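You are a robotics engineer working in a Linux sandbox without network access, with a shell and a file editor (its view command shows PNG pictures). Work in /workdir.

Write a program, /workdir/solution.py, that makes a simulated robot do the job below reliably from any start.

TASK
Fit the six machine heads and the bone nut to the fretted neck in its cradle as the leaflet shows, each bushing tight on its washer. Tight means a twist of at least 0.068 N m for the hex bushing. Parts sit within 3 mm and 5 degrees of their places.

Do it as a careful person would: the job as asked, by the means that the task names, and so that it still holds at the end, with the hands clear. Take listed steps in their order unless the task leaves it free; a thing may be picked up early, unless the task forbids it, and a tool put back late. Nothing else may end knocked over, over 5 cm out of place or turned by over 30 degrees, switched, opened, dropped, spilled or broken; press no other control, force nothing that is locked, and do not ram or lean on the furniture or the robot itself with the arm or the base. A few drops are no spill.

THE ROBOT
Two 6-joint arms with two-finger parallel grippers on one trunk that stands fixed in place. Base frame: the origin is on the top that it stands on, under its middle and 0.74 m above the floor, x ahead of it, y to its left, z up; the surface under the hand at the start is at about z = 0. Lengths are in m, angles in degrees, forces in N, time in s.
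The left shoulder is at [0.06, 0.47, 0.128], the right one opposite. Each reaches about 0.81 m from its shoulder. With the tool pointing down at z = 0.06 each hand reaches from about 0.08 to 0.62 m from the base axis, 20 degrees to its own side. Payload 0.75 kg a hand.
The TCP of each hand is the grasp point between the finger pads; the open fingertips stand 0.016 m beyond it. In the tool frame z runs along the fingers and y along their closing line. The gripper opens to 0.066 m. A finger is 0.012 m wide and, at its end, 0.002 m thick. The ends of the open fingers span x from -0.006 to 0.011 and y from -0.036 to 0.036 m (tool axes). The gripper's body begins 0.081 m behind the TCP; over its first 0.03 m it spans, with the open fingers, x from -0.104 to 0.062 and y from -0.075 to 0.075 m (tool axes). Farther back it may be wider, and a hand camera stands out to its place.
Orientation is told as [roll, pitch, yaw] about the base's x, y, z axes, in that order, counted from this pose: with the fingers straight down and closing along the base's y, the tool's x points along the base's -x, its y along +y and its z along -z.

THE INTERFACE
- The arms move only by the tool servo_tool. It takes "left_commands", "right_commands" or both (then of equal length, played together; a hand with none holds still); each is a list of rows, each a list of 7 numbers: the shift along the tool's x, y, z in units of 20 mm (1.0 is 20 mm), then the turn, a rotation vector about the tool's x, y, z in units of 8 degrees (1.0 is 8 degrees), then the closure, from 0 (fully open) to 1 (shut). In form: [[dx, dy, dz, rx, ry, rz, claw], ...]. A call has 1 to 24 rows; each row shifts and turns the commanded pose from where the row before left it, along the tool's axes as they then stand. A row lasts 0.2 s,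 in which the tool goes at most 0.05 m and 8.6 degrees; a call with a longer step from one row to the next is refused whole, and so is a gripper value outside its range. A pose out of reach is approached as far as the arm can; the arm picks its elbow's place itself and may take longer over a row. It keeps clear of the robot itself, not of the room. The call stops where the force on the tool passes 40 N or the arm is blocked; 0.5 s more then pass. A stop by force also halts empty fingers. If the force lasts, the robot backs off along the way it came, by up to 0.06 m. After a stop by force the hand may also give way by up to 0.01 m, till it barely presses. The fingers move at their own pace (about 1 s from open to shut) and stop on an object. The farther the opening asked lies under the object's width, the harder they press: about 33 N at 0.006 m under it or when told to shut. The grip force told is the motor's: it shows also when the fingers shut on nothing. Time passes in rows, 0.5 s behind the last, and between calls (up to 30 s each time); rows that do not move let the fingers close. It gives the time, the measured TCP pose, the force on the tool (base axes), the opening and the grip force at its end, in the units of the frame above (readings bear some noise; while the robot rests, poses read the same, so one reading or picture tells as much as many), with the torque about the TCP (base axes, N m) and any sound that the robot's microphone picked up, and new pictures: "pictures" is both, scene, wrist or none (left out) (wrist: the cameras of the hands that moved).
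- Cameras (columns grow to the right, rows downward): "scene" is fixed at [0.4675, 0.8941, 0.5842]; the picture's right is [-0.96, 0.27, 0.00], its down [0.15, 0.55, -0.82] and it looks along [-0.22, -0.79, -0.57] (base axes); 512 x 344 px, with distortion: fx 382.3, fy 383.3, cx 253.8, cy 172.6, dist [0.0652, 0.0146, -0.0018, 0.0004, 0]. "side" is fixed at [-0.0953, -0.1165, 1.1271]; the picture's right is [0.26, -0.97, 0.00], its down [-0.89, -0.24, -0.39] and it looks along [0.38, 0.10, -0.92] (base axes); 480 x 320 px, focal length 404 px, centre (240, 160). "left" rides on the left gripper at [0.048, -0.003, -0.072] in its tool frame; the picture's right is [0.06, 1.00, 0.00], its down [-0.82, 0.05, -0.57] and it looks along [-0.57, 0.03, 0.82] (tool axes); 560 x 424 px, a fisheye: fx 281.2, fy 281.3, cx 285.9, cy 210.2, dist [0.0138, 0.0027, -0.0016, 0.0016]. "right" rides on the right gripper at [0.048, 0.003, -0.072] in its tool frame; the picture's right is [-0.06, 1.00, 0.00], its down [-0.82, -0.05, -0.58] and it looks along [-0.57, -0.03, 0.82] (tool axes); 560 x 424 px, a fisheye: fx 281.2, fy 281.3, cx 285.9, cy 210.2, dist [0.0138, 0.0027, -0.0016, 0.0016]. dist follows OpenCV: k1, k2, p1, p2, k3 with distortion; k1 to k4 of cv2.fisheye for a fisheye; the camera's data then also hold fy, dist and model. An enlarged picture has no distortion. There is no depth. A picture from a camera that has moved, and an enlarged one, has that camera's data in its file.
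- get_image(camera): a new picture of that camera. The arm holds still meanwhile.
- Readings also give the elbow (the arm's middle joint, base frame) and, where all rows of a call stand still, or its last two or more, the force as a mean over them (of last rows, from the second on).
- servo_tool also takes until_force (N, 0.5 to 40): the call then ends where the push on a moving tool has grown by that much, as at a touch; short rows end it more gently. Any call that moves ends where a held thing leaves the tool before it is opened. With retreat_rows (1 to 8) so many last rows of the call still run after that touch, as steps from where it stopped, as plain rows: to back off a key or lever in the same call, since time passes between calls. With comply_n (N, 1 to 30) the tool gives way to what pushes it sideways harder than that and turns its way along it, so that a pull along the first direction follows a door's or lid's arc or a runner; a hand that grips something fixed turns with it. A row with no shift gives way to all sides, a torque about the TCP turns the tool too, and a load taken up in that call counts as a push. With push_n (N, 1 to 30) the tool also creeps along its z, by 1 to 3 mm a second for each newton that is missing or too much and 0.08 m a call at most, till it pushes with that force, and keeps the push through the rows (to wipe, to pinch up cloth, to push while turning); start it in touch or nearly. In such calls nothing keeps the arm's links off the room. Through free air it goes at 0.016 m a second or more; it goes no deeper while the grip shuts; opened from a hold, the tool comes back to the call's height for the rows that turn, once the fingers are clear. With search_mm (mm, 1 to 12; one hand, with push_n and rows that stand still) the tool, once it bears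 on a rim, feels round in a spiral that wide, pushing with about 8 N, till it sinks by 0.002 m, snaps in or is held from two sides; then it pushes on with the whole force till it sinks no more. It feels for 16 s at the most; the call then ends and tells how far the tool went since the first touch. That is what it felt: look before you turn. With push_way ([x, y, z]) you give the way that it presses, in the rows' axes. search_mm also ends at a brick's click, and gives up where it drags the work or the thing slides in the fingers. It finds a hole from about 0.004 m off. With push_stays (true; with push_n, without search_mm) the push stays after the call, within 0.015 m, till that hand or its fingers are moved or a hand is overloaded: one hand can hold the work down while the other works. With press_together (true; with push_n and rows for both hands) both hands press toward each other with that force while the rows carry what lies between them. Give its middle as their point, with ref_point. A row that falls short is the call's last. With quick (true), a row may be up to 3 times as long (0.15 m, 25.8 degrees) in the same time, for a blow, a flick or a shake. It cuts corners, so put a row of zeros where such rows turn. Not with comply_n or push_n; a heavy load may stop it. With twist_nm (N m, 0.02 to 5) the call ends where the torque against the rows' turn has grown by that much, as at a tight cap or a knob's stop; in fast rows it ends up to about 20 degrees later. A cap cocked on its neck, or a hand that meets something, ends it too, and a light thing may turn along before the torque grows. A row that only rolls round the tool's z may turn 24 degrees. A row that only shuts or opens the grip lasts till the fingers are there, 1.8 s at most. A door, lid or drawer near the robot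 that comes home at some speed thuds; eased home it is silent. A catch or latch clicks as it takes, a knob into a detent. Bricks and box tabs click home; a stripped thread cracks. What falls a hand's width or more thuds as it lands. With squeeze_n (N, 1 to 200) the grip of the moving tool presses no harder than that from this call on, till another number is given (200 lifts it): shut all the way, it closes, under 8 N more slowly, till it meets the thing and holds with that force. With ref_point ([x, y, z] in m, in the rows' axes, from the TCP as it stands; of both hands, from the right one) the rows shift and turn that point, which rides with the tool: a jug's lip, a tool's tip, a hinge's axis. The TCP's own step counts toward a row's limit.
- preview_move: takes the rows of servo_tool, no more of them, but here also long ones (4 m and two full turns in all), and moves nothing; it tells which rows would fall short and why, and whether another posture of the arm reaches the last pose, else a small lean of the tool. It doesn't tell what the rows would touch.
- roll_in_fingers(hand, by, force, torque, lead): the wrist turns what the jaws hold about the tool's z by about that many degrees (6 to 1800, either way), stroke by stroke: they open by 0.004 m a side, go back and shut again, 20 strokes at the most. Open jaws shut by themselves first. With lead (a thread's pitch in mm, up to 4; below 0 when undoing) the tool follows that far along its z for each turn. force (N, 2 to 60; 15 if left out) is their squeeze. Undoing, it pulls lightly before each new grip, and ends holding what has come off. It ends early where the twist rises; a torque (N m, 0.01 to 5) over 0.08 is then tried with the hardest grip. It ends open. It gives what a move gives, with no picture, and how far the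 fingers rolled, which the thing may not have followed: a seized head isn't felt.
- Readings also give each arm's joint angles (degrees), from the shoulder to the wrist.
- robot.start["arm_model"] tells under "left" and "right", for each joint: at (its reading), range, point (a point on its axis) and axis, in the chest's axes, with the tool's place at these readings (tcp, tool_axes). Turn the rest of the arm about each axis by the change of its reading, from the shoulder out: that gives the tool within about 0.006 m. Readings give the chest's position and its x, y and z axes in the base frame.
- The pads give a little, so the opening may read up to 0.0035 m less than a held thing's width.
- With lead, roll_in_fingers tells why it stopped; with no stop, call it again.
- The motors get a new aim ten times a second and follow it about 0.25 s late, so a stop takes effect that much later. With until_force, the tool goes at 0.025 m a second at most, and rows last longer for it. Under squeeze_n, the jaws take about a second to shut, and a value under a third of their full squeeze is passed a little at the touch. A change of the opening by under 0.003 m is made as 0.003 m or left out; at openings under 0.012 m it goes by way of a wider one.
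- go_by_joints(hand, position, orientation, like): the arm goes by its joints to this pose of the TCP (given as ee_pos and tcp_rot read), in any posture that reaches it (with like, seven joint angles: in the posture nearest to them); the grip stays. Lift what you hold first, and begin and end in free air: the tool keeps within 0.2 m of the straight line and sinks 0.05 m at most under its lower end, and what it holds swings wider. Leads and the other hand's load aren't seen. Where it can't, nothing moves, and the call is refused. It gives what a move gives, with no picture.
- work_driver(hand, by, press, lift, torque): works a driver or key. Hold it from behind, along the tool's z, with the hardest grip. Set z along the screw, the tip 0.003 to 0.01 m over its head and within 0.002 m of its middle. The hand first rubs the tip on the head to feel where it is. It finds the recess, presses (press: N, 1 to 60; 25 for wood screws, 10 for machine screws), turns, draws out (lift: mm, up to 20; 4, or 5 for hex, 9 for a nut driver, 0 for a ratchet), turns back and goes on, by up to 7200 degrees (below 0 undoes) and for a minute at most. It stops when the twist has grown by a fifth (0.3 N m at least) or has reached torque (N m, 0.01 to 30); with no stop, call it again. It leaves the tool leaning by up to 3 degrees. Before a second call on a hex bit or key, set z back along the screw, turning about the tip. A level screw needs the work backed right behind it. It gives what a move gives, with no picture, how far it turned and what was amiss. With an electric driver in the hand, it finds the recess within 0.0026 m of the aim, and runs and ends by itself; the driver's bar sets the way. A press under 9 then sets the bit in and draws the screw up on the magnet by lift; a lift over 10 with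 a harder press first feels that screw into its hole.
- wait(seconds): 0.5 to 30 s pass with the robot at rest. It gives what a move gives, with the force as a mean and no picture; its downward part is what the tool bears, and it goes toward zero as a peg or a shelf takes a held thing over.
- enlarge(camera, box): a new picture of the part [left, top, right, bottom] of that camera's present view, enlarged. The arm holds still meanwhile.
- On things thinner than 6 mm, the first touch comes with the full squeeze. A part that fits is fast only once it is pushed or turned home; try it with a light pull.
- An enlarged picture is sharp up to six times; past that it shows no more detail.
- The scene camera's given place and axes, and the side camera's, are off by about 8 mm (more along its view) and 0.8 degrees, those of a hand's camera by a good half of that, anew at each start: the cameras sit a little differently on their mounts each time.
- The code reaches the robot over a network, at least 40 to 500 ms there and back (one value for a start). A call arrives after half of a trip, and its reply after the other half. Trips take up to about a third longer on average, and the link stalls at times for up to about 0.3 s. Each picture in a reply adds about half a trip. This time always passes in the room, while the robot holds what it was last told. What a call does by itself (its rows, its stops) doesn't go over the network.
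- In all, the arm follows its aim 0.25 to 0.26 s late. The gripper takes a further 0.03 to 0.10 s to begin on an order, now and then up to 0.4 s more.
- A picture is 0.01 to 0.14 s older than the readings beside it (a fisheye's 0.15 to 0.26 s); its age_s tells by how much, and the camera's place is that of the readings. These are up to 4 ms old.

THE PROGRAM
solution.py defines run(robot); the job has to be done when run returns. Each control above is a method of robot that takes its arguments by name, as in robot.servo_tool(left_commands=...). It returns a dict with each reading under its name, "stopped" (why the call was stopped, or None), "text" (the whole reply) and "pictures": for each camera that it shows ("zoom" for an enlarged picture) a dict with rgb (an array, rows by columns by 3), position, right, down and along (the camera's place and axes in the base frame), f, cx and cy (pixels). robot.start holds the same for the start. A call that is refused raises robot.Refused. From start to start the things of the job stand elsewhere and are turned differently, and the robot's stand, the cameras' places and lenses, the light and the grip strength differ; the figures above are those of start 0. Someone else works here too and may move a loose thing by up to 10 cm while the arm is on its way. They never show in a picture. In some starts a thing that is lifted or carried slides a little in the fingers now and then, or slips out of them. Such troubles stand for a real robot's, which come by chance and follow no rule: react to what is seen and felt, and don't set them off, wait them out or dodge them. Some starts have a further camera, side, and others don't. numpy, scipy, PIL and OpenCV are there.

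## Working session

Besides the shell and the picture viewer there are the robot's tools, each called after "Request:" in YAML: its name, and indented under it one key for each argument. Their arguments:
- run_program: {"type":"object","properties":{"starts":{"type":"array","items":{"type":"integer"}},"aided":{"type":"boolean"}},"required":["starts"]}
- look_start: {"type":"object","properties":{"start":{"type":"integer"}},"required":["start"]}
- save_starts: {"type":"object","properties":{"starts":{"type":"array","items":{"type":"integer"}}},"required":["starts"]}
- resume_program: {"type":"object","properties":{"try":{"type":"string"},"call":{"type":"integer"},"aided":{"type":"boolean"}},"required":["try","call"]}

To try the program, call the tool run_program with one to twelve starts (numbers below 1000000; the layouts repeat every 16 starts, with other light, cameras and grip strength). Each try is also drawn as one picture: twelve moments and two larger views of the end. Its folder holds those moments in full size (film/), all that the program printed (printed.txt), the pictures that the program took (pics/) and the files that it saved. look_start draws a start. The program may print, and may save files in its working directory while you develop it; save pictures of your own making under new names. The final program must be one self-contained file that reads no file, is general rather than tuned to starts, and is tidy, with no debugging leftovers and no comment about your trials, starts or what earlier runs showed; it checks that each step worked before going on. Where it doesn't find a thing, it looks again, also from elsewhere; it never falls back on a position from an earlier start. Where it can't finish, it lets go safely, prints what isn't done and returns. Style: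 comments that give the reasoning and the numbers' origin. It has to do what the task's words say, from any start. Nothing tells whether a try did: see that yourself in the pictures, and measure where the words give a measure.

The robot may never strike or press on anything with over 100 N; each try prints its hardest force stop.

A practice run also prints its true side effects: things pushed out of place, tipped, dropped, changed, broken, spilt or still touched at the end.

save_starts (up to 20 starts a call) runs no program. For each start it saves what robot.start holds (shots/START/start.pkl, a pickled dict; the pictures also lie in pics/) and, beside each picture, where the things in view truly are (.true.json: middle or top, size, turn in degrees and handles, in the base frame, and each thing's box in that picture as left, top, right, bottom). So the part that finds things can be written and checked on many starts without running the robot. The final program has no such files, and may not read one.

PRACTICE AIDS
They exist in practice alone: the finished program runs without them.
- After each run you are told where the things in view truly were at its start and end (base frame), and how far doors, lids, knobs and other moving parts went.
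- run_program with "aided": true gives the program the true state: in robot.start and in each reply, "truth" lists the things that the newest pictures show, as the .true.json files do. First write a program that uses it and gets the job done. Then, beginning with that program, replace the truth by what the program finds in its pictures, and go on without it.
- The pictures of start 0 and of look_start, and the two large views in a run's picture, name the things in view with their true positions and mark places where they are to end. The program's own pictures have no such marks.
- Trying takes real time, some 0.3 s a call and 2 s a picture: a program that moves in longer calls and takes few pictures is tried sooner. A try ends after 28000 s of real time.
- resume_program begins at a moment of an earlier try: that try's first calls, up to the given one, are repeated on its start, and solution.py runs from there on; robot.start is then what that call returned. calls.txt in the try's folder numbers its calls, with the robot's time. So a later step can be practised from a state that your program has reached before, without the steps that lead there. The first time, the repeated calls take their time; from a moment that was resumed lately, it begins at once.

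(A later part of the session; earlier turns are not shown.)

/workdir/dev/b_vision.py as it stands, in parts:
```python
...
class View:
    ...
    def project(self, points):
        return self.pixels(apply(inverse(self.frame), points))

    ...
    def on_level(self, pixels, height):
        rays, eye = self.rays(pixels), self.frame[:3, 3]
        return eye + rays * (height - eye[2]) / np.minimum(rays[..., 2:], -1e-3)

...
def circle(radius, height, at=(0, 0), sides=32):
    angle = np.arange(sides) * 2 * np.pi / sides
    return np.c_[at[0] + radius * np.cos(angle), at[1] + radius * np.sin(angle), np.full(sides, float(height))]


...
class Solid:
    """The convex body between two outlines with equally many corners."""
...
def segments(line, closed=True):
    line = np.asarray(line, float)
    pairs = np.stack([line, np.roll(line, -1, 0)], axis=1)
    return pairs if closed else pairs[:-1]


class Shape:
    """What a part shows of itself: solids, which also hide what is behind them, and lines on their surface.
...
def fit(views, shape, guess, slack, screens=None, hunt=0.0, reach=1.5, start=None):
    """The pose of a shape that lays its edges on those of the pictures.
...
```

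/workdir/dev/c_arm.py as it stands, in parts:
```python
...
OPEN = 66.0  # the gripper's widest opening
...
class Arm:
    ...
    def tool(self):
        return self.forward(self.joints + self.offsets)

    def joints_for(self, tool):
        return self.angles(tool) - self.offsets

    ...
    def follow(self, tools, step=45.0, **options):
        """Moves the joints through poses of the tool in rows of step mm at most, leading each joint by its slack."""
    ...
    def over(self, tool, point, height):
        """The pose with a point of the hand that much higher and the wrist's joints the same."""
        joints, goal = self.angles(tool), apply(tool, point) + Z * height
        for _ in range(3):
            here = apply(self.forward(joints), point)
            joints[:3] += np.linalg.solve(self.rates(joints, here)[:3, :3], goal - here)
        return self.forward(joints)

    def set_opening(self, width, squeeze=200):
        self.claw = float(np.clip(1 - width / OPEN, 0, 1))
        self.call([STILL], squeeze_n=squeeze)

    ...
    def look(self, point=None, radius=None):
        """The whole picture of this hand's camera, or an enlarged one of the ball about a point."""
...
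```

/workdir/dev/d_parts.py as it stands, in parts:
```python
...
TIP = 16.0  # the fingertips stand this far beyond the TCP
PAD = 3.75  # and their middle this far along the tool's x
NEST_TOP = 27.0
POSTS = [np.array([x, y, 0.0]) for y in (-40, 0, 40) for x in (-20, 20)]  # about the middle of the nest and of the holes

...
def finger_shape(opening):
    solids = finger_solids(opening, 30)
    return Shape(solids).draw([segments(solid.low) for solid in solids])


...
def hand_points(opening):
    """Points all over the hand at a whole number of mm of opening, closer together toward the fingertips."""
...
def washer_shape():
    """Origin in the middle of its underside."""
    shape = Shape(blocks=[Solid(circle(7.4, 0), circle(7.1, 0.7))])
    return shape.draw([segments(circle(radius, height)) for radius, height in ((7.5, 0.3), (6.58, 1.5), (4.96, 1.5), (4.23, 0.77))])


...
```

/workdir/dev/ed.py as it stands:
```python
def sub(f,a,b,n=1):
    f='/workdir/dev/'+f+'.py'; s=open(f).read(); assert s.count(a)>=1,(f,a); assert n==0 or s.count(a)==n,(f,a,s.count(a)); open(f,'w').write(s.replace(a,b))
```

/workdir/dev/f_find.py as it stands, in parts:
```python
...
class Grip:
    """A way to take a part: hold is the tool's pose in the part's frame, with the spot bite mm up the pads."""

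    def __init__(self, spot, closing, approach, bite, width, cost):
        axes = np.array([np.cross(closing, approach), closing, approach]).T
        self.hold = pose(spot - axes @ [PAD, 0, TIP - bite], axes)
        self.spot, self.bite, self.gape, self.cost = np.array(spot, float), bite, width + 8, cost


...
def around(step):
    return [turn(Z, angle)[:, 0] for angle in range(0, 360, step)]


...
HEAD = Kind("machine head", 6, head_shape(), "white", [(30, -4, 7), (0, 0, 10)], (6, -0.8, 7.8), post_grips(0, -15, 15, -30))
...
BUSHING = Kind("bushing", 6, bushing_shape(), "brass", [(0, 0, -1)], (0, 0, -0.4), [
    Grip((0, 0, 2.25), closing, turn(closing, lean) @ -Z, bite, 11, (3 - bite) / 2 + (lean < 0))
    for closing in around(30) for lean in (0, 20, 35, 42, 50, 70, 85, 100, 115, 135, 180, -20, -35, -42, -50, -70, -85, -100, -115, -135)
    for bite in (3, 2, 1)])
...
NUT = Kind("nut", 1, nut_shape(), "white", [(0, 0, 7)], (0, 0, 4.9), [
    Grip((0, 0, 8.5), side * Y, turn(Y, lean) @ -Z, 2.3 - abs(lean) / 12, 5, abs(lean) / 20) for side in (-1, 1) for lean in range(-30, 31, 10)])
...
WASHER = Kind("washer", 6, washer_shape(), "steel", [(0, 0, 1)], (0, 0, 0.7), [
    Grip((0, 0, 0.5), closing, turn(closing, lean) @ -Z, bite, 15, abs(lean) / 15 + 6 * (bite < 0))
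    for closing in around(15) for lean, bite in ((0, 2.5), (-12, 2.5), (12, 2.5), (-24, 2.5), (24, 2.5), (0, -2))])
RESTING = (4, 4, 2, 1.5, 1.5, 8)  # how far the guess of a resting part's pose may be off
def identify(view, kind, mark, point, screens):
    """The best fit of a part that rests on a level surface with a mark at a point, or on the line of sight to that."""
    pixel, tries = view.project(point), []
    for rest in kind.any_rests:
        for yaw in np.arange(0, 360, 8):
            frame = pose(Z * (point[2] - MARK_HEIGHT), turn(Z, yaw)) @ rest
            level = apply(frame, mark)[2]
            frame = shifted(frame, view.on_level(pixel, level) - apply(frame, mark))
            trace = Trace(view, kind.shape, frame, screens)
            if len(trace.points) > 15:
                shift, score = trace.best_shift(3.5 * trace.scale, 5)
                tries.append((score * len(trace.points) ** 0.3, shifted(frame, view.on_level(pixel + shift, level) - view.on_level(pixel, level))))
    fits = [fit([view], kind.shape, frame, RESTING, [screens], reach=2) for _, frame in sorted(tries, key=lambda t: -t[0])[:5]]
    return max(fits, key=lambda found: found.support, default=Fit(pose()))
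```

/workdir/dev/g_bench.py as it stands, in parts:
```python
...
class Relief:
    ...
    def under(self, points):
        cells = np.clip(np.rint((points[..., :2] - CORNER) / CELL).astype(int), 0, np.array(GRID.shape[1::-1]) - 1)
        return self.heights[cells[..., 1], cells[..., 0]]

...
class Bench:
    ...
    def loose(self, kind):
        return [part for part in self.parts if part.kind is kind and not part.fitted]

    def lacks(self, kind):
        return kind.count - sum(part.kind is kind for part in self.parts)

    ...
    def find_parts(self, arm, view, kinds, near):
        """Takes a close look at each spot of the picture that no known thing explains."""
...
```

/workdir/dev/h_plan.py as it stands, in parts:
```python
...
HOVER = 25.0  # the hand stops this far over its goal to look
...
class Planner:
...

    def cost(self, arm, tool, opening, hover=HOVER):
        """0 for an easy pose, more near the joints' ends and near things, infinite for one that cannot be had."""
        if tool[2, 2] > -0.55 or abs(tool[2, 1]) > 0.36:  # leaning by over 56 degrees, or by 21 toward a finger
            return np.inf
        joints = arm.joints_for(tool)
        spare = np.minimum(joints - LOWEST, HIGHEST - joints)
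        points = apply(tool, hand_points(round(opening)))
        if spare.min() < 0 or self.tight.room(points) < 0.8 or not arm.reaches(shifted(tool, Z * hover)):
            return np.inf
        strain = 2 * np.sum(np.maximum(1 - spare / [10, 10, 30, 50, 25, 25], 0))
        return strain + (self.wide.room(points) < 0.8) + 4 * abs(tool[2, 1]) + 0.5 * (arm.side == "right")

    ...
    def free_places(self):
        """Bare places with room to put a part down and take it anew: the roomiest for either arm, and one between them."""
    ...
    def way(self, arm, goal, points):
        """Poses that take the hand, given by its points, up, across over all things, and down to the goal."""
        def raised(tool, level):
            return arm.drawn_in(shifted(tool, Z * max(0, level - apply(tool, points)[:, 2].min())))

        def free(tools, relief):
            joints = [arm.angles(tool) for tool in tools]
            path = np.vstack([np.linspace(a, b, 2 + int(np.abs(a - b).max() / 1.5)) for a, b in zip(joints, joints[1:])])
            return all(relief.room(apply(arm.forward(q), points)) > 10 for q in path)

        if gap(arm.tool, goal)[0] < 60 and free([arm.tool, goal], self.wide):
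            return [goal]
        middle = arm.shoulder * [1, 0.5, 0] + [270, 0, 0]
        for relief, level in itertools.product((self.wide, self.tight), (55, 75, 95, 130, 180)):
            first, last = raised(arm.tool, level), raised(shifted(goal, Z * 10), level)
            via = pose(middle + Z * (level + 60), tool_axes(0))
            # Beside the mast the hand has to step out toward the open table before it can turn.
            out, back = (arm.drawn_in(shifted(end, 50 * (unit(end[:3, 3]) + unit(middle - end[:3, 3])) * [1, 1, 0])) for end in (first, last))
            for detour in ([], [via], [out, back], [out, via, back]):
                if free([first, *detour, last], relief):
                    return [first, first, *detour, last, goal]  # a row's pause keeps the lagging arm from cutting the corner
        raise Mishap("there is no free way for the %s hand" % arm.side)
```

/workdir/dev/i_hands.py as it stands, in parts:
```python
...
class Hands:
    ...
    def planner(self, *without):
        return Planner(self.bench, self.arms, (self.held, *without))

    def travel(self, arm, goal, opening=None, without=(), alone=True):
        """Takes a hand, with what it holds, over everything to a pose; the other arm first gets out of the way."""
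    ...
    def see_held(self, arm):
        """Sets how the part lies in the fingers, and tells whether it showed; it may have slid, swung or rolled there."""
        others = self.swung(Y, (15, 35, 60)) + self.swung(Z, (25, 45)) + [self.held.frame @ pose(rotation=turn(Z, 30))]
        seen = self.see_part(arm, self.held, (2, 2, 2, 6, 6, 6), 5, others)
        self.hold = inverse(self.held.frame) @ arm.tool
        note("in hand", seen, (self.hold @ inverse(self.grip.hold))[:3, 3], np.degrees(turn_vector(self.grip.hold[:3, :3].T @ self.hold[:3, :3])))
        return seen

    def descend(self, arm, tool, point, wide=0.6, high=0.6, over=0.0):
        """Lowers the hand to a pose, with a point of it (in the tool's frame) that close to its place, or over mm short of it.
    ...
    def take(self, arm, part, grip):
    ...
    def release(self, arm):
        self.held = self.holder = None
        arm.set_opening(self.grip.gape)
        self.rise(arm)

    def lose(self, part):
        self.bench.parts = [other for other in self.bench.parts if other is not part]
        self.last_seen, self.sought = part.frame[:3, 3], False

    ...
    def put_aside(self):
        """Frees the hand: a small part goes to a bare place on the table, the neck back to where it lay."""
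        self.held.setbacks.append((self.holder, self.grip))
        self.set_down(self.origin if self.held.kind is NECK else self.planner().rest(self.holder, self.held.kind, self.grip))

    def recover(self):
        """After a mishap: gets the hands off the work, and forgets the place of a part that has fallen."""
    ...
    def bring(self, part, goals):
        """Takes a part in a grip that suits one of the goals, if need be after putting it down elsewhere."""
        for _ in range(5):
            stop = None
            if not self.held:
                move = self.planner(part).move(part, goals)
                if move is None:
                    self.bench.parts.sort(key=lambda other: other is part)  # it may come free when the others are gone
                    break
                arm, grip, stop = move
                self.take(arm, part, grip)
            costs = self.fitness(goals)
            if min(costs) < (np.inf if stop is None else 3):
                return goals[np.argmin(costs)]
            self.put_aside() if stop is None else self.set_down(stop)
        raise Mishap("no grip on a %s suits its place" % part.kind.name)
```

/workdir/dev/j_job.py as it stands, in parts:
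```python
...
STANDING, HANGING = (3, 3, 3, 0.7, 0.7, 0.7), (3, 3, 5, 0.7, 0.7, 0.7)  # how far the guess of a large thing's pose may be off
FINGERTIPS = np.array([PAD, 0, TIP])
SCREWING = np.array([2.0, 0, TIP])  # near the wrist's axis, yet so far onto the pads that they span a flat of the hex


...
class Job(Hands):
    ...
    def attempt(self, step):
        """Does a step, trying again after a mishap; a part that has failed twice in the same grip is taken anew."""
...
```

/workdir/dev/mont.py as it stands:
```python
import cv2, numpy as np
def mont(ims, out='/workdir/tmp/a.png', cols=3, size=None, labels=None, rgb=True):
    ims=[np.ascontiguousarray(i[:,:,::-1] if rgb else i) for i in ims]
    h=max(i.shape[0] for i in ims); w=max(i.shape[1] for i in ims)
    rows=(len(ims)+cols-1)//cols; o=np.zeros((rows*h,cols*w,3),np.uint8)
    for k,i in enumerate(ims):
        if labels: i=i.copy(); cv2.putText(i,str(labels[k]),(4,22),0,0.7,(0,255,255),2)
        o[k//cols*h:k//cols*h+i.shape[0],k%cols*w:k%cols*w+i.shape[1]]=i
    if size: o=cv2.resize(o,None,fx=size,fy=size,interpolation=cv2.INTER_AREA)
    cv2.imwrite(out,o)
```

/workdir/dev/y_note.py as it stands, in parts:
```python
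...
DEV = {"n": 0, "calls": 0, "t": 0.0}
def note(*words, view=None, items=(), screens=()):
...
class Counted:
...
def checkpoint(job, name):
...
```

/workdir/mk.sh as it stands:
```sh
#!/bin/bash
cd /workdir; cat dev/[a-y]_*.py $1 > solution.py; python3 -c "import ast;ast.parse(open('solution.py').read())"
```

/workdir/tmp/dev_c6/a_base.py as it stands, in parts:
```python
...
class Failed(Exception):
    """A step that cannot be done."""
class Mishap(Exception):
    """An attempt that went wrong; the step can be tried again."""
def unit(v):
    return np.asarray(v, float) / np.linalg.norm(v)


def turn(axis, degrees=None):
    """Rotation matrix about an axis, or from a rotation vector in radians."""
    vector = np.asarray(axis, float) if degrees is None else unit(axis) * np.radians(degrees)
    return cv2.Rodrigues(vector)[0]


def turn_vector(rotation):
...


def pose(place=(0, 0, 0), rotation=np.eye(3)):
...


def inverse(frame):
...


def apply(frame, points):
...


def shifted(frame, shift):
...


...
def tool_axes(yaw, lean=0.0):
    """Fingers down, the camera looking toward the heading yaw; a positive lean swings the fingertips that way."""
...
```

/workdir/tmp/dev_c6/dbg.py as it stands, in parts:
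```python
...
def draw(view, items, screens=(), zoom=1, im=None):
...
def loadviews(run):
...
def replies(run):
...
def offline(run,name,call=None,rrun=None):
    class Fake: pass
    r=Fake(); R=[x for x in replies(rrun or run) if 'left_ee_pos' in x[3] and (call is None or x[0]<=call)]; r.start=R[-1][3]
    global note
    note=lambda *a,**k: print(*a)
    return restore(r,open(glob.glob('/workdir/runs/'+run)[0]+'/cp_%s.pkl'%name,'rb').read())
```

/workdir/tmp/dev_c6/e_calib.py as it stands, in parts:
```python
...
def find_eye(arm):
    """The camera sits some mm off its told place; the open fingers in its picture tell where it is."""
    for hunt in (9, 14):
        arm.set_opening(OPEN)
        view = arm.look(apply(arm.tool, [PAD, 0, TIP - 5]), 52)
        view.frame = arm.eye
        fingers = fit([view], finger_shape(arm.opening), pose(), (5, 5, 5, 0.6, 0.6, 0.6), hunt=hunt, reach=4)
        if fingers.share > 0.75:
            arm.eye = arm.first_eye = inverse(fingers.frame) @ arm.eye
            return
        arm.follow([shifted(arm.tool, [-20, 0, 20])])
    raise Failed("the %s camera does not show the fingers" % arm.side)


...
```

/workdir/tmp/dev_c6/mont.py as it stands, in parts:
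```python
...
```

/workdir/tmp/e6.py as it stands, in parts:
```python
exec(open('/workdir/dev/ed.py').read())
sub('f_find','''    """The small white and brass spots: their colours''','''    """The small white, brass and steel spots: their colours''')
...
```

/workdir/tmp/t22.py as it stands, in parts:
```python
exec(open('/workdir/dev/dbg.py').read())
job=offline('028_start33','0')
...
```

View /workdir/tmp/a.png

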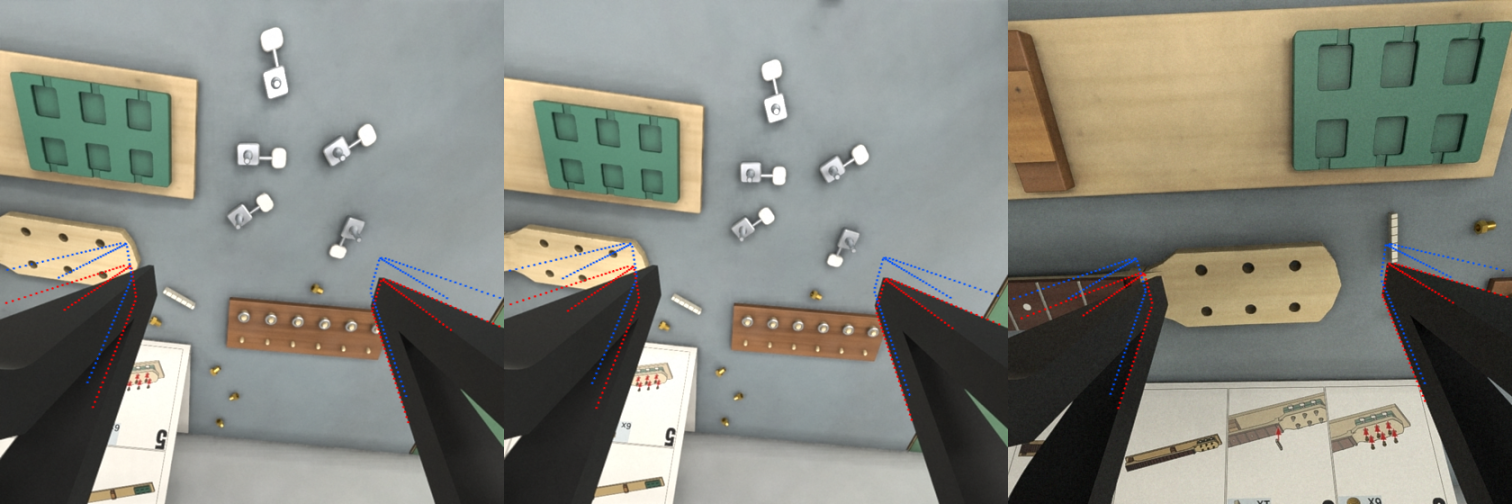

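```bash
cd /workdir && cat > tmp/t31.py <<'E'
__name__='x'
exec(open('tmp/t30.py').read())
t=time.time()
for name,side,v,op in cases:
    d=unit([PAD,0,TIP]-v.frame[:3,3])
    fs=[fit([v], finger_shape(op), pose(), (7, 7, 7, 0.6, 0.6, 0.6), hunt=14, reach=3, start=pose(d*k)) for k in range(-15,16,5)]
    f=max(fs,key=lambda f:f.share)
    print(name,side,'%.2f'%f.share,f.count,f.frame[:3,3],np.degrees(turn_vector(f.frame[:3,:3])),np.array([g.share for g in fs]))
print((time.time()-t)/len(cases))
E
python3 tmp/t31.py | awk 'NR>26'; grep -n "nut\|MISHAP" runs/032_start97/log.txt | tail -32 | head -12 | cut -c1-200; tail -40 runs/032_start97/log.txt | head -22 | cut -c1-200
```

```text
028_start45 left 0.98 121 [-7.84 -1.27 -1.02] [-0.16  0.29 -0.2 ] [0.57 0.71 0.97 0.97 0.98 0.98 0.97]
028_start45 right 0.97 126 [ 8.55  2.05 -6.62] [ 0.43  0.54 -0.24] [0.96 0.96 0.97 0.97 0.57 0.64 0.63]
031_start33 left 0.96 116 [-4.22 -3.89  4.37] [ 0.3   0.17 -0.21] [0.58 0.74 0.74 0.96 0.96 0.96 0.7 ]
031_start33 right 0.99 125 [ 1.73 -3.16 -6.24] [ 0.21  0.22 -0.03] [0.77 0.98 0.99 0.99 0.73 0.73 0.73]
031_start40 left 0.99 122 [ 2.27 -1.38  4.6 ] [ 0.18 -0.02  0.23] [0.82 0.82 0.99 0.99 0.99 0.98 0.78]
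031_start40 right 0.99 123 [ 0.81 -0.28  0.94] [ 0.14 -0.12 -0.45] [0.8  0.8  0.98 0.99 0.98 0.98 0.75]
031_start43 left 0.99 117 [-0.69  0.09  7.79] [ 0.24  0.32 -0.05] [0.7  0.72 0.78 0.99 0.99 0.99 0.99]
031_start43 right 0.97 112 [-4.02 -1.12  8.96] [ 0.3   0.07 -0.  ] [0.77 0.72 0.81 0.84 0.97 0.97 0.96]
031_start44 left 0.96 118 [-5.3   3.41  1.25] [ 0.09  0.16 -0.04] [0.67 0.67 0.79 0.96 0.96 0.96 0.96]
031_start44 right 0.89 123 [-5.21  0.22 -3.91] [ 0.12  0.2  -0.15] [0.6  0.81 0.88 0.88 0.89 0.75 0.74]
032_start101 left 0.97 114 [-9.62  4.49  7.17] [ 0.19  0.68 -0.04] [0.5  0.5  0.62 0.62 0.77 0.97 0.97]
032_start101 left 0.97 114 [-9.42  4.38  6.66] [ 0.24  0.7  -0.  ] [0.5  0.49 0.62 0.63 0.97 0.97 0.97]
032_start102 left 0.97 121 [-2.18  5.11  0.87] [ 0.03  0.24 -0.23] [0.82 0.83 0.83 0.97 0.97 0.97 0.97]
032_start102 right 0.96 122 [-2.44 -2.5  -3.48] [-0.1   0.23  0.11] [0.72 0.73 0.96 0.96 0.96 0.72 0.6 ]
032_start103 left 0.98 123 [ 4.2  -3.06 -0.44] [-0.18 -0.23  0.35] [0.82 0.98 0.98 0.98 0.98 0.98 0.77]
032_start103 right 0.95 115 [-5.38 -3.4   5.87] [0.07 0.28 0.27] [0.6  0.6  0.76 0.95 0.95 0.94 0.95]
032_start105 left 0.98 119 [ 0.84 -0.89  4.23] [0.34 0.21 0.03] [0.83 0.84 0.83 0.98 0.98 0.98 0.77]
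032_start105 right 0.95 123 [-1.95 -1.4   0.71] [-0.32  0.29  0.26] [0.76 0.76 0.95 0.95 0.95 0.95 0.95]
032_start106 left 0.99 126 [ 2.44  1.1  -6.43] [0.11 0.13 0.15] [0.79 0.99 0.98 0.98 0.69 0.65 0.69]
032_start106 right 0.98 120 [0.85 4.25 1.65] [0.01 0.   0.08] [0.78 0.82 0.98 0.98 0.98 0.98 0.63]
032_start108 left 0.98 124 [-3.46 -0.12 -0.34] [ 0.08  0.1  -0.04] [0.7  0.69 0.98 0.98 0.98 0.98 0.56]
032_start108 right 0.98 122 [-3.56  0.52  0.36] [ 0.39  0.04 -0.1 ] [0.78 0.77 0.98 0.98 0.98 0.98 0.98]
032_start109 left 0.97 124 [ 3.63 -3.72 -2.59] [0.16 0.22 0.28] [0.79 0.97 0.97 0.97 0.97 0.8  0.74]
032_start109 right 0.92 114 [-8.59  3.22  6.45] [ 0.01 -0.15  0.05] [0.62 0.76 0.8  0.78 0.92 0.92 0.92]
032_start111 left 0.98 125 [ 5.36 -0.29 -6.02] [-0.03 -0.01 -0.06] [0.98 0.98 0.98 0.98 0.72 0.71 0.71]
032_start111 right 0.91 125 [-0.   -3.39 -7.8 ] [-0.13 -0.02  0.03] [0.71 0.91 0.91 0.91 0.67 0.67 0.56]
032_start40 left 0.99 122 [ 2.27 -1.38  4.6 ] [ 0.18 -0.02  0.23] [0.82 0.82 0.99 0.99 0.99 0.98 0.78]
032_start40 right 0.99 123 [ 0.81 -0.28  0.94] [ 0.14 -0.12 -0.45] [0.8  0.8  0.98 0.99 0.98 0.98 0.75]
032_start43 left 0.99 117 [-0.69  0.09  7.79] [ 0.24  0.32 -0.05] [0.7  0.72 0.78 0.99 0.99 0.99 0.99]
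032_start43 right 0.97 112 [-4.03 -1.13  8.97] [ 0.29  0.07 -0.01] [0.77 0.72 0.81 0.84 0.97 0.96 0.97]
032_start96 left 0.99 125 [ 7.01 -1.26 -3.97] [ 0.53  0.31 -0.41] [0.99 0.99 0.99 0.99 0.67 0.67 0.6 ]
032_start96 right 0.97 118 [-1.21  3.47  3.09] [-0.25 -0.15 -0.01] [0.76 0.77 0.97 0.97 0.97 0.97 0.74]
032_start97 left 0.96 125 [ 1.07  1.47 -3.79] [ 0.6   0.16 -0.1 ] [0.8  0.96 0.96 0.96 0.96 0.62 0.56]
032_start97 right 0.98 124 [-0.52  0.46 -1.87] [-0.    0.22 -0.22] [0.75 0.76 0.98 0.98 0.98 0.61 0.61]
0.3650483886400859
45:[65 119] spot white [116.09  93.68   6.  ] nut 0.98 100 [116.96  93.77  -1.49] 1.00 #38
514:[1099 1613] plan nut [116.96  93.77  -1.49] cost 2.20 direct left grip 4
520:[1113 1632] MISHAP there is no free way for the left hand
521:[1114 1634] MISHAP there is no free way for the left hand
522:[1115 1636] MISHAP there is no free way for the left hand
523:[1116 1638] MISHAP there is no free way for the left hand
524:[1116 1638] MISHAP there is no free way for the left hand
525:[1116 1638] MISHAP there is no free way for the left hand
526:[1116 1638] MISHAP there is no free way for the left hand
527:[1116 1638] MISHAP there is no free way for the left hand
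528:[1116 1638] MISHAP there is no free way for the left hand
529:[1116 1638] MISHAP there is no free way for the left hand
[1058 1539] stroke 299.95 9.20 0.01 [ 1.2 -1.1  2.7] [-0.31 -0.29 -0.08] [ 0.92  0.44 -0.97]
[1062 1548] stroke 299.86 9.20 0.06 [ 0.3 -1.2  0.9] [-0.15  0.29 -0.02] [ 0.53  0.78 -0.62]
[1066 1558] stroke 299.84 9.20 0.01 [-2.6  2.8 -0.6] [-0.44  0.88  0.22] [ 0.54  0.66 -0.19]
[1074 1570] stroke 299.40 9.20 0.03 [ 0.8 -1.4  1.3] [-0.7   0.81  0.06] [ 0.35  0.81 -0.74]
[1078 1582] stroke 299.45 9.20 0.04 [-0.9  0.4  2.1] [-0.48  0.59  0.09] [ 0.49  0.93 -0.  ]
[1083 1594] stroke 300.42 9.20 0.05 [-0.6  0.6  2.3] [-0.69  0.24  0.05] [ 0.8   0.43 -0.05]
[1087 1602] STOPPED servo_tool stopped in row 5 (left hand): the torque grew by the amount asked; the commanded pose is now the measured one
[1087 1602] stroke 80.62 9.00 -0.10 [-2.5  2.6 -1.4] [-1.01 -0.68  0.14] [-2.69  1.89  0.17]
[1094 1608]   twists [0.16 0.12 0.12 0.13 0.14 0.13 0.2 ] 9.00
[1098 1613] see 0.89 164 moved [-0.76  0.71 -0.09] [ 0.3  -0.36 -0.01] #208
[1099 1613] ON POST bushing 0.95 [-0.02  0.45 16.51] [-0.36  0.32 34.88] #209
[1099 1613] GAUGE [-0.03 -0.02 15.43]
[1099 1613] CHECKPOINT 19
[1099 1613] plan nut [116.96  93.77  -1.49] cost 2.20 direct left grip 4
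[1101 1619] see 0.96 255 moved [-0.6   1.71  1.38] [ 0.26  0.3  -0.14] #210
[1110 1630] descend [-1.7 -0.2  7.7] [-0.4 -1.   5.7] [-0.8  0.4  3.3] -> [-0.14 -0.   -0.69] 1.00
[1111 1631] gripped 3.90 32.70
[1113 1632] see 0.87 197 moved [-0.18  0.46 -0.38] [0.29 0.   0.64] #211
[1113 1632] in hand True [-0.36 -0.03 -0.31] [0.28 0.58 0.13]
[1113 1632] MISHAP there is no free way for the left hand
[1114 1634] MISHAP there is no free way for the left hand
[1115 1636] MISHAP there is no free way for the left hand
```

```bash
cd /workdir && python3 - <<'E'
exec(open('dev/dbg.py').read())
job=offline('032_start97','19',1113)
arm=job.left
print(arm.tool, arm.joints)
pts=apply(arm.tool,hand_points(round(arm.opening)))
P=job.planner(*job.bench.loose(NUT))
for r in (P.tight,P.wide):
    room=pts[:,2]-r.under(pts); k=np.argmin(room); print(room[k],pts[k],apply(inverse(arm.tool),pts[k]),np.linalg.norm(pts[k,:2]))
R=replies('032_start97')
for r in R[1098:1117]:
    if 'left_ee_pos' in r[3]:
        arm.note(r[3]); pts=apply(arm.tool,hand_points(round(arm.opening)))
        print(r[0],r[1],arm.tool[:3,3],arm.joints,np.linalg.norm(pts[:,:2],axis=1).min().round(1),P.tight.room(pts).round(1))
E
cat tmp/t22.py
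```

```text
[[ -0.23   0.97   0.03 117.23]
 [  0.96   0.24  -0.16  93.18]
 [ -0.16  -0.01  -0.99  53.02]
 [  0.     0.     0.     1.  ]] [-80.95   7.83 115.7   -0.86  45.28  -7.5 ]
-773.0187755089524 [ 46.42  48.64 126.98] [-38. -80. -68.] 67.23717048038256
-773.0187755089524 [ 46.42  48.64 126.98] [-38. -80. -68.] 67.23717048038256
1100 servo_tool [119.85  96.32  43.59] [-81.03   6.3  120.82   0.85  37.01  -8.12] 74.4 25.9
1102 servo_tool [115.24  94.41  31.11] [-81.     9.39 118.88  -1.47  38.99  -6.76] 68.7 13.6
1103 servo_tool [116.52  93.52  29.07] [-80.82   9.99 118.43  -1.49  39.25  -6.49] 68.5 11.6
1104 servo_tool [116.13  94.74  26.65] [-80.81  10.36 118.39  -1.61  39.52  -6.41] 68.7 9.3
1105 servo_tool [116.99  95.44  23.84] [-80.85  10.86 118.26  -1.08  39.67  -7.36] 68.9 6.6
1106 servo_tool [116.4   93.45  23.19] [-80.81  11.08 118.14  -1.57  39.24  -6.74] 67.7 5.8
1107 servo_tool [116.69  95.05  24.15] [-80.86  10.92 118.08  -1.18  39.89  -7.01] 68.4 6.9
1108 servo_tool [116.79  92.44  24.07] [-80.77  11.08 117.93  -1.59  39.35  -6.59] 67.3 -801.1
1109 servo_tool [116.23  94.06  22.13] [-80.85  11.25 118.1   -1.49  39.42  -6.75] 67.7 4.8
1110 servo_tool [116.77  94.25  22.64] [-80.88  11.18 118.07  -1.17  39.54  -7.03] 68.0 5.4
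1111 servo_tool [116.99  94.03  23.53] [-80.92  11.03 118.11  -0.95  39.47  -7.23] 68.0 6.3
1112 servo_tool [117.23  93.18  53.02] [-80.95   7.83 115.7   -0.86  45.28  -7.5 ] 67.2 -773.0
1114 servo_tool [117.2   92.33  78.13] [-81.02   5.44 113.33  -0.78  50.03  -7.67] 66.5 -748.0
1115 servo_tool [117.23  93.46 102.45] [-81.01   3.16 111.11  -0.76  54.54  -7.62] 67.3 -723.7
1116 servo_tool [117.54  92.68 127.58] [-81.02   1.5  108.01  -0.72  59.29  -7.7 ] 66.9 -698.7
exec(open('/workdir/dev/dbg.py').read())
job=offline('028_start33','0')
job.bench.parts=[]
p = Planner(job.bench, job.arms); rng=np.random.default_rng(1)
for arm in job.arms:
    n=bad=0; t0=time.time()
    while n<200:
        tips = turn(Z, rng.uniform(-80, 80))[:, 0] * rng.uniform(85, 220) + Z * rng.choice([2, 20])
        yaw, lean = rng.uniform(-180, 180), rng.choice([0, 0, 20, -20, 40, -40, 52, -52])
        tool = pose(tips, tool_axes(yaw, lean)) @ pose(-FINGERTIPS)
        cost = p.cost(arm, tool, 20)
        if not np.isfinite(cost): continue
        n+=1
        other=pose((300,50,100),tool_axes(rng.uniform(-90,90)+heading(np.array([300,50,0])-arm.shoulder)))
        res=[]
        for a,b in ((other,arm.over(tool,FINGERTIPS,HOVER)),(shifted(tool,Z*HOVER),other)):
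            arm.joints=arm.joints_for(a)
            try: res.append(len(p.way(arm,b,hand_points(20))))
            except Mishap: res.append(None)
        if None in res: bad+=1; print(arm.side,tips.round(),round(yaw),lean,round(cost,1),res)
    print(arm.side,bad,time.time()-t0)
```

```bash
cd /workdir && ls runs/032_start43 | grep -v "^n[0-9]\|^cp_" | head; cat runs/032_start43/printed.txt | head -20; ls shots 2>/dev/null | head -30 | tr '\n' ' '; grep -h "twists" runs/032_start43/log.txt runs/032_start103/log.txt| cut -c1-150
```

```text
calls.txt
film
film.png
log.txt
pics
printed.txt
replies.pkl
solution.py
views.pkl
done
0 1 10 11 12 13 14 15 2 3 4 5 6 7 8 9 [640 945]   twists [0.08 0.11 0.09 0.12 0.09 0.12 0.1  0.12 0.15 0.13 0.19] 9.20
[756 1128]   twists [0.13 0.2  0.16] 9.00
[868 1330]   twists [0.14 0.12 0.11 0.13 0.16 0.19] 9.00
[958 1481]   twists [0.12 0.16 0.14] 9.00
[1043 1624]   twists [0.05 0.16 0.17 0.16] 9.00
[1142 1795]   twists [0.11 0.16 0.16] 9.00
[589 1048]   twists [0.16 0.17 0.11] 9.00
[689 1268]   twists [0.15 0.11 0.14 0.12 0.16] 9.00
[790 1474]   twists [0.17 0.18 0.16] 9.00
[888 1672]   twists [0.03 0.04 0.04 0.05 0.04 0.05 0.07 0.03 0.01 0.07 0.07 0.1  0.05 0.06] 9.00
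[915 1716]   twists [0.09 0.09 0.13 0.12 0.1  0.11 0.14 0.15 0.15] 9.00
[1029 1953]   twists [0.09 0.16 0.17 0.17] 9.00
[1107 2123]   twists [0.11 0.15 0.15 0.16] 9.00
```

```bash
cd /workdir
python3 - <<'E'
exec(open('dev/ed.py').read())
sub('e_calib','''    for hunt in (9, 14):
        arm.set_opening(OPEN)
        view = arm.look(apply(arm.tool, [PAD, 0, TIP - 5]), 52)
        view.frame = arm.eye
        fingers = fit([view], finger_shape(arm.opening), pose(), (5, 5, 5, 0.6, 0.6, 0.6), hunt=hunt, reach=4)
        if fingers.share > 0.75:
            arm.eye = arm.first_eye = inverse(fingers.frame) @ arm.eye
            return
        arm.follow([shifted(arm.tool, [-20, 0, 20])])
''','''    for _ in range(5):
        arm.set_opening(OPEN)
        view = arm.look(apply(arm.tool, [PAD, 0, TIP - 5]), 52)
        view.frame = arm.eye
        # From a guess at the wrong distance only one finger fits, which makes a share of up to 0.84.
        fits = [fit([view], finger_shape(arm.opening), pose(), (7, 7, 7, 0.6, 0.6, 0.6), hunt=14, reach=3,
                    start=pose(distance * unit(FINGERTIPS - arm.eye[:3, 3]))) for distance in range(-20, 21, 5)]
        fingers = max(fits, key=lambda found: found.share)
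        note("fingers", fingers.share, fingers.frame[:3, 3])
        if fingers.share > 0.85:
            arm.eye = arm.first_eye = inverse(fingers.frame) @ arm.eye
            return
        arm.follow([pose(arm.tool[:3, 3] + [-10, 0, 10], turn(Z, 20) @ arm.tool[:3, :3])])  # for another background
''')
sub('j_job','FINGERTIPS = np.array([PAD, 0, TIP])\n','')
sub('d_parts','''NEST_TOP = 27.0
''','''FINGERTIPS = np.array([PAD, 0, TIP])
NEST_TOP = 27.0
''')
sub('h_plan','''        raise Mishap("there is no free way''','''        if free([out, via, back], self.tight):  # an end may lie just within the margin of something tall
            return [first, first, out, via, back, last, goal]
        raise Mishap("there is no free way''')
sub('d_parts','''    """Origin in the middle of its underside."""
    shape = Shape(blocks=[Solid(circle(7.4, 0), circle(7.1, 0.7))])
    return shape.draw([segments(circle(radius, height)) for radius, height in ((7.5, 0.3), (6.58, 1.5), (4.96, 1.5), (4.23, 0.77))])
''','''    """Origin in the middle of its underside, which is plain; both edges of its top are chamfered."""
    shape = Shape(blocks=[Solid(circle(7.4, 0), circle(7.1, 0.7))])
    shape.draw([segments(circle(radius, height)) for radius, height in ((7.5, 0.3), (6.58, 1.5), (4.96, 1.5), (4.23, 0.77))], Z)
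    return shape.draw([segments(circle(radius, 0)) for radius in (7.5, 4.23)], -Z)
''')
sub('f_find','''    """A way to take a part: hold is the tool's pose in the part's frame, with the spot bite mm up the pads."""

    def __init__(self, spot, closing, approach, bite, width, cost):
        axes = np.array([np.cross(closing, approach), closing, approach]).T
        self.hold = pose(spot - axes @ [PAD, 0, TIP - bite], axes)''','''    """A way to take a part: hold is the tool's pose in the part's frame, with the spot bite mm up the pads and aside mm off their middle."""

    def __init__(self, spot, closing, approach, bite, width, cost, aside=0.0):
        axes = np.array([np.cross(closing, approach), closing, approach]).T
        self.hold = pose(spot - axes @ [PAD + aside, 0, TIP - bite], axes)''')
E
python3 - <<'E'
exec(open('/workdir/dev/dbg.py').read())
print([r[:3] for r in WASHER.rests], len(WASHER.any_rests))
for run,ns in (('032_start111',(170,173,177,179,190,171,174,180,192)),('032_start106',(166,173,178,180,185))):
    V=loadviews(run)
    for n in ns:
        v,fr,sc=V[n]; p=fr[0][:3,3]*[1,1,0]+Z*(6 if fr[0][2,3]<5 else 25)
        p=v.on_level(v.project(fr[0][:3,3]),p[2])
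        f=identify(v,WASHER,WASHER.marks[0],p,[])
        print(run,n,f.share,f.count,f.frame[:3,3],f.frame[2,2])
E
grep -h "ON POST washer" runs/032*/log.txt | awk '{print $6}' | sort -n | awk '{a[NR]=$1} END{print a[1],a[3],a[int(NR/4)],a[int(NR/2)],a[NR]}'; grep -h "spot steel" runs/03[01]*/log.txt | awk '$(NF-8)>0.6' | head
```

```text
[array([[1., 0., 0., 0.],
       [0., 1., 0., 0.],
       [0., 0., 1., 0.]]), array([[-1. ,  0. ,  0. ,  0. ],
       [ 0. ,  1. , -0. ,  0. ],
       [-0. ,  0. , -1. ,  1.5]])] 2
032_start111 170 0.5057846325831371 173 [335.76 232.15   0.54] 0.9999187711117463
032_start111 173 0.49865646440861827 144 [335.54 233.09  -0.32] 0.999998780149645
032_start111 177 0.5119903130054227 108 [336.35 232.53   0.05] 0.9999970178361398
032_start111 179 0.5305099732672566 98 [335.41 233.08   0.1 ] 0.9999929883371202
032_start111 190 0.5878320398807654 84 [336.19 233.29   0.49] 0.999991598151945
032_start111 171 0.4919118320063402 176 [409.88 272.02  19.28] 0.9998964732097158
032_start111 174 0.5638876085479678 145 [406.95 236.04  18.85] 0.9999763973472687
032_start111 180 0.48904200045612917 135 [408.4  234.25  18.37] 0.9996870407200172
032_start111 192 0.5514619616352039 125 [408.93 274.03  18.54] 0.999854281078509
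032_start106 166 0.4991748911688206 175 [381.28 159.09   0.51] 0.9999399513237962
032_start106 173 0.5515210069234701 122 [381.46 159.13   0.02] 0.9999911401777584
032_start106 178 0.5011423467743268 143 [381.9  159.06  -0.24] 0.9999936046101108
032_start106 180 0.5245738317207688 132 [382.56 159.57  -0.04] 0.9999903119993564
032_start106 185 0.4970605990357321 128 [382.1  158.62   0.21] 0.9999777070941429
0.80 0.81 0.83 0.85 0.93
```

```bash
cd /workdir && grep -H "spot steel" runs/0[23]*/log.txt | grep -v "032_" | cut -c1-140 | head -20; python3 - <<'E'
exec(open('/workdir/dev/dbg.py').read())
import re
for run,ns in (('032_start111',(170,173,177,179,190,171,174,180,192)),('032_start106',(166,173,178,180,185))):
    V=loadviews(run)
    for n in ns:
        v,fr,sc=V[n]
        f=fit([v],WASHER.shape,fr[0]@WASHER.rests[1],RESTING,reach=2)
        print(run,n,f.share,f.count,f.frame[:3,3],f.frame[2,2])
# shares of washers on their pegs before being taken
sh=[]
for d in glob.glob('runs/032*'):
    L=open(d+'/log.txt').read().split('\n')
    for a,b in zip(L,L[1:]):
        if 'plan washer' in a and ' see ' in b: sh.append(float(b.split(' see ')[1].split()[0]))
print(np.percentile(sh,[0,5,25,50,100]))
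E
```

```text
032_start111 170 0.997607604992745 87 [335.84 232.25   1.24] -0.9999414342739122
032_start111 173 0.9973757205741873 72 [335.52 233.09   0.34] -0.9999992511716865
032_start111 177 0.9970369790827794 54 [336.19 232.43   0.98] -0.999999135399386
032_start111 179 0.9981475639006058 49 [335.47 232.85   1.09] -0.9999996663845839
032_start111 190 0.9966608585199662 42 [336.2  233.47   1.08] -0.9999981704676747
032_start111 171 0.4217614371243903 89 [410.47 271.43  20.72] -0.9999738690866179
032_start111 174 0.5780767719376463 73 [407.17 235.9   18.8 ] -0.9988871957318516
032_start111 180 0.43366716578885695 68 [407.69 233.2   20.5 ] -0.9998864251234787
032_start111 192 0.5474778387702038 63 [408.21 274.2   19.31] -0.9994557391861925
032_start106 166 0.9958099828140928 88 [381.31 159.27   1.4 ] -0.9999662244383877
032_start106 173 0.994410092516889 62 [381.31 159.16   0.6 ] -0.9999874972426308
032_start106 178 0.9957846927995715 72 [381.88 159.02   0.52] -0.9999980040681647
032_start106 180 0.9957886227344506 67 [382.41 159.71   0.86] -0.9999996792933088
032_start106 185 0.9972660444743567 64 [382.14 158.65   0.92] -0.9999817542646103
[0.27 0.88 0.9  0.91 0.94]
```

```bash
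cd /workdir && python3 - <<'E'
exec(open('dev/ed.py').read())
sub('f_find','''    pixel, tries = view.project(point), []
    for rest in kind.any_rests:
        for yaw in np.arange(0, 360, 8):''','''    pixel, guesses = view.project(point), []
    for rest in kind.any_rests:
        tries = []
        for yaw in np.arange(0, 360, 8):''')
sub('f_find','''    fits = [fit([view], kind.shape, frame, RESTING, [screens], reach=2) for _, frame in sorted(tries, key=lambda t: -t[0])[:5]]
''','''        guesses += [frame for _, frame in sorted(tries, key=lambda one: -one[0])[:3]]
    fits = [fit([view], kind.shape, frame, RESTING, [screens], reach=2) for frame in guesses]
''')
sub('h_plan','''    def cost(self, arm, tool, opening, hover=HOVER):''','''    def cost(self, arm, tool, opening, hover=HOVER, lean=56.5):''')
sub('h_plan','''        if tool[2, 2] > -0.55 or abs(tool[2, 1]) > 0.36:  # leaning by over 56 degrees, or by 21 toward a finger''','''        if tool[2, 2] > -np.cos(np.radians(lean)) or abs(tool[2, 1]) > 0.36:  # the hand may lean by 21 degrees toward a finger''')
E
python3 -c "
exec(open('/workdir/dev/dbg.py').read())
print([(k.name,len(k.rests),len(k.any_rests),len(k.grips)) for k in (HEAD,BUSHING,NUT,WASHER)])"
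cp tmp/exp.py tmp/exp14.py
cat > tmp/exp.py <<'E'

OFF_PEG = [Grip((0, 0, 0.5), closing, turn(closing, 42) @ -Z, 2.5, 15, 0) for closing in around(15)]
TURNING = [Grip((0, 0, 0.5), closing, turn(closing, 42) @ Z, -1.1, 15, 0, aside=-6) for closing in around(15)]


def flip(job, part, grips, lean):
    planner = job.planner(part)
    lowest = apply(part.frame, part.kind.hull)[:, 2].min()
    frame = shifted(part.frame, -Z * lowest * (lowest < 4) + Z * 1.5)
    arm = job.left
    cost, grip = min(((planner.cost(arm, frame @ g.hold, g.gape), g) for g in grips), key=lambda p: p[0])
    note("GRIP", cost)
    if not np.isfinite(cost):
        raise Mishap("no grip")
    job.take(arm, part, grip)
    planner = job.planner()
    points = np.vstack([hand_points(23), apply(inverse(job.hold), WASHER.hull)])
    tools = [pose(place, tool_axes(yaw, lean)) @ pose(-FINGERTIPS) for place in planner.free_places() for yaw in range(0, 360, 15)]
    tools = [shifted(tool, Z * (1 - apply(tool, points)[:, 2].min())) for tool in tools]
    tool = min(tools, key=lambda t: planner.cost(arm, t, 23, lean=80))
    note("EDGE", planner.cost(arm, tool, 23, lean=80), arm.joints_for(tool))
    job.travel(arm, arm.over(tool, FINGERTIPS, HOVER))
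    job.see_held(arm)
    job.descend(arm, tool, FINGERTIPS, 2, 0.8)
    at = part.frame
    job.release(arm)
    job.lose(part)
    job.find_parts([WASHER], job.last_seen)
    if job.bench.lacks(WASHER):
        note("FLIP lost", lean)
        raise Failed("lost")
    part = job.bench.parts[0]
    note("FLIP", lean, "from", frame[2, 2], "tilt", np.degrees(np.arccos(at[2, 2])), "edge", apply(at, WASHER.hull)[:, 2].min(), "->", part.frame[2, 2], "moved", np.linalg.norm((part.frame - at)[:2, 3]))
    return part


def run(robot):
    job = Job(Counted(robot))
    DEV["arms"] = job.arms
    job.attempt(job.survey)
    checkpoint(job, "0")
    leans = itertools.cycle([56, 64, 72, 64, 56, 72, 60][int(robot.start["left_ee_pos"][0] * 1e4) % 5:] + [68])
    for part in job.bench.loose(WASHER)[:5]:
        try:
            part = flip(job, part, OFF_PEG, 68)
            for _ in range(2):
                if part.frame[2, 2] < 0:
                    part = flip(job, part, TURNING, next(leans))
        except Mishap as mishap:
            note("MISHAP", mishap)
            job.recover()
            if job.held:
                job.put_aside()
            if job.bench.lacks(WASHER):
                job.find_parts([WASHER], job.last_seen)
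        except Failed:
            break
E
./mk.sh tmp/exp.py
```

```text
[('machine head', 4, 8, 380), ('bushing', 3, 3, 1210), ('nut', 3, 4, 170), ('washer', 2, 2, 144)]
```

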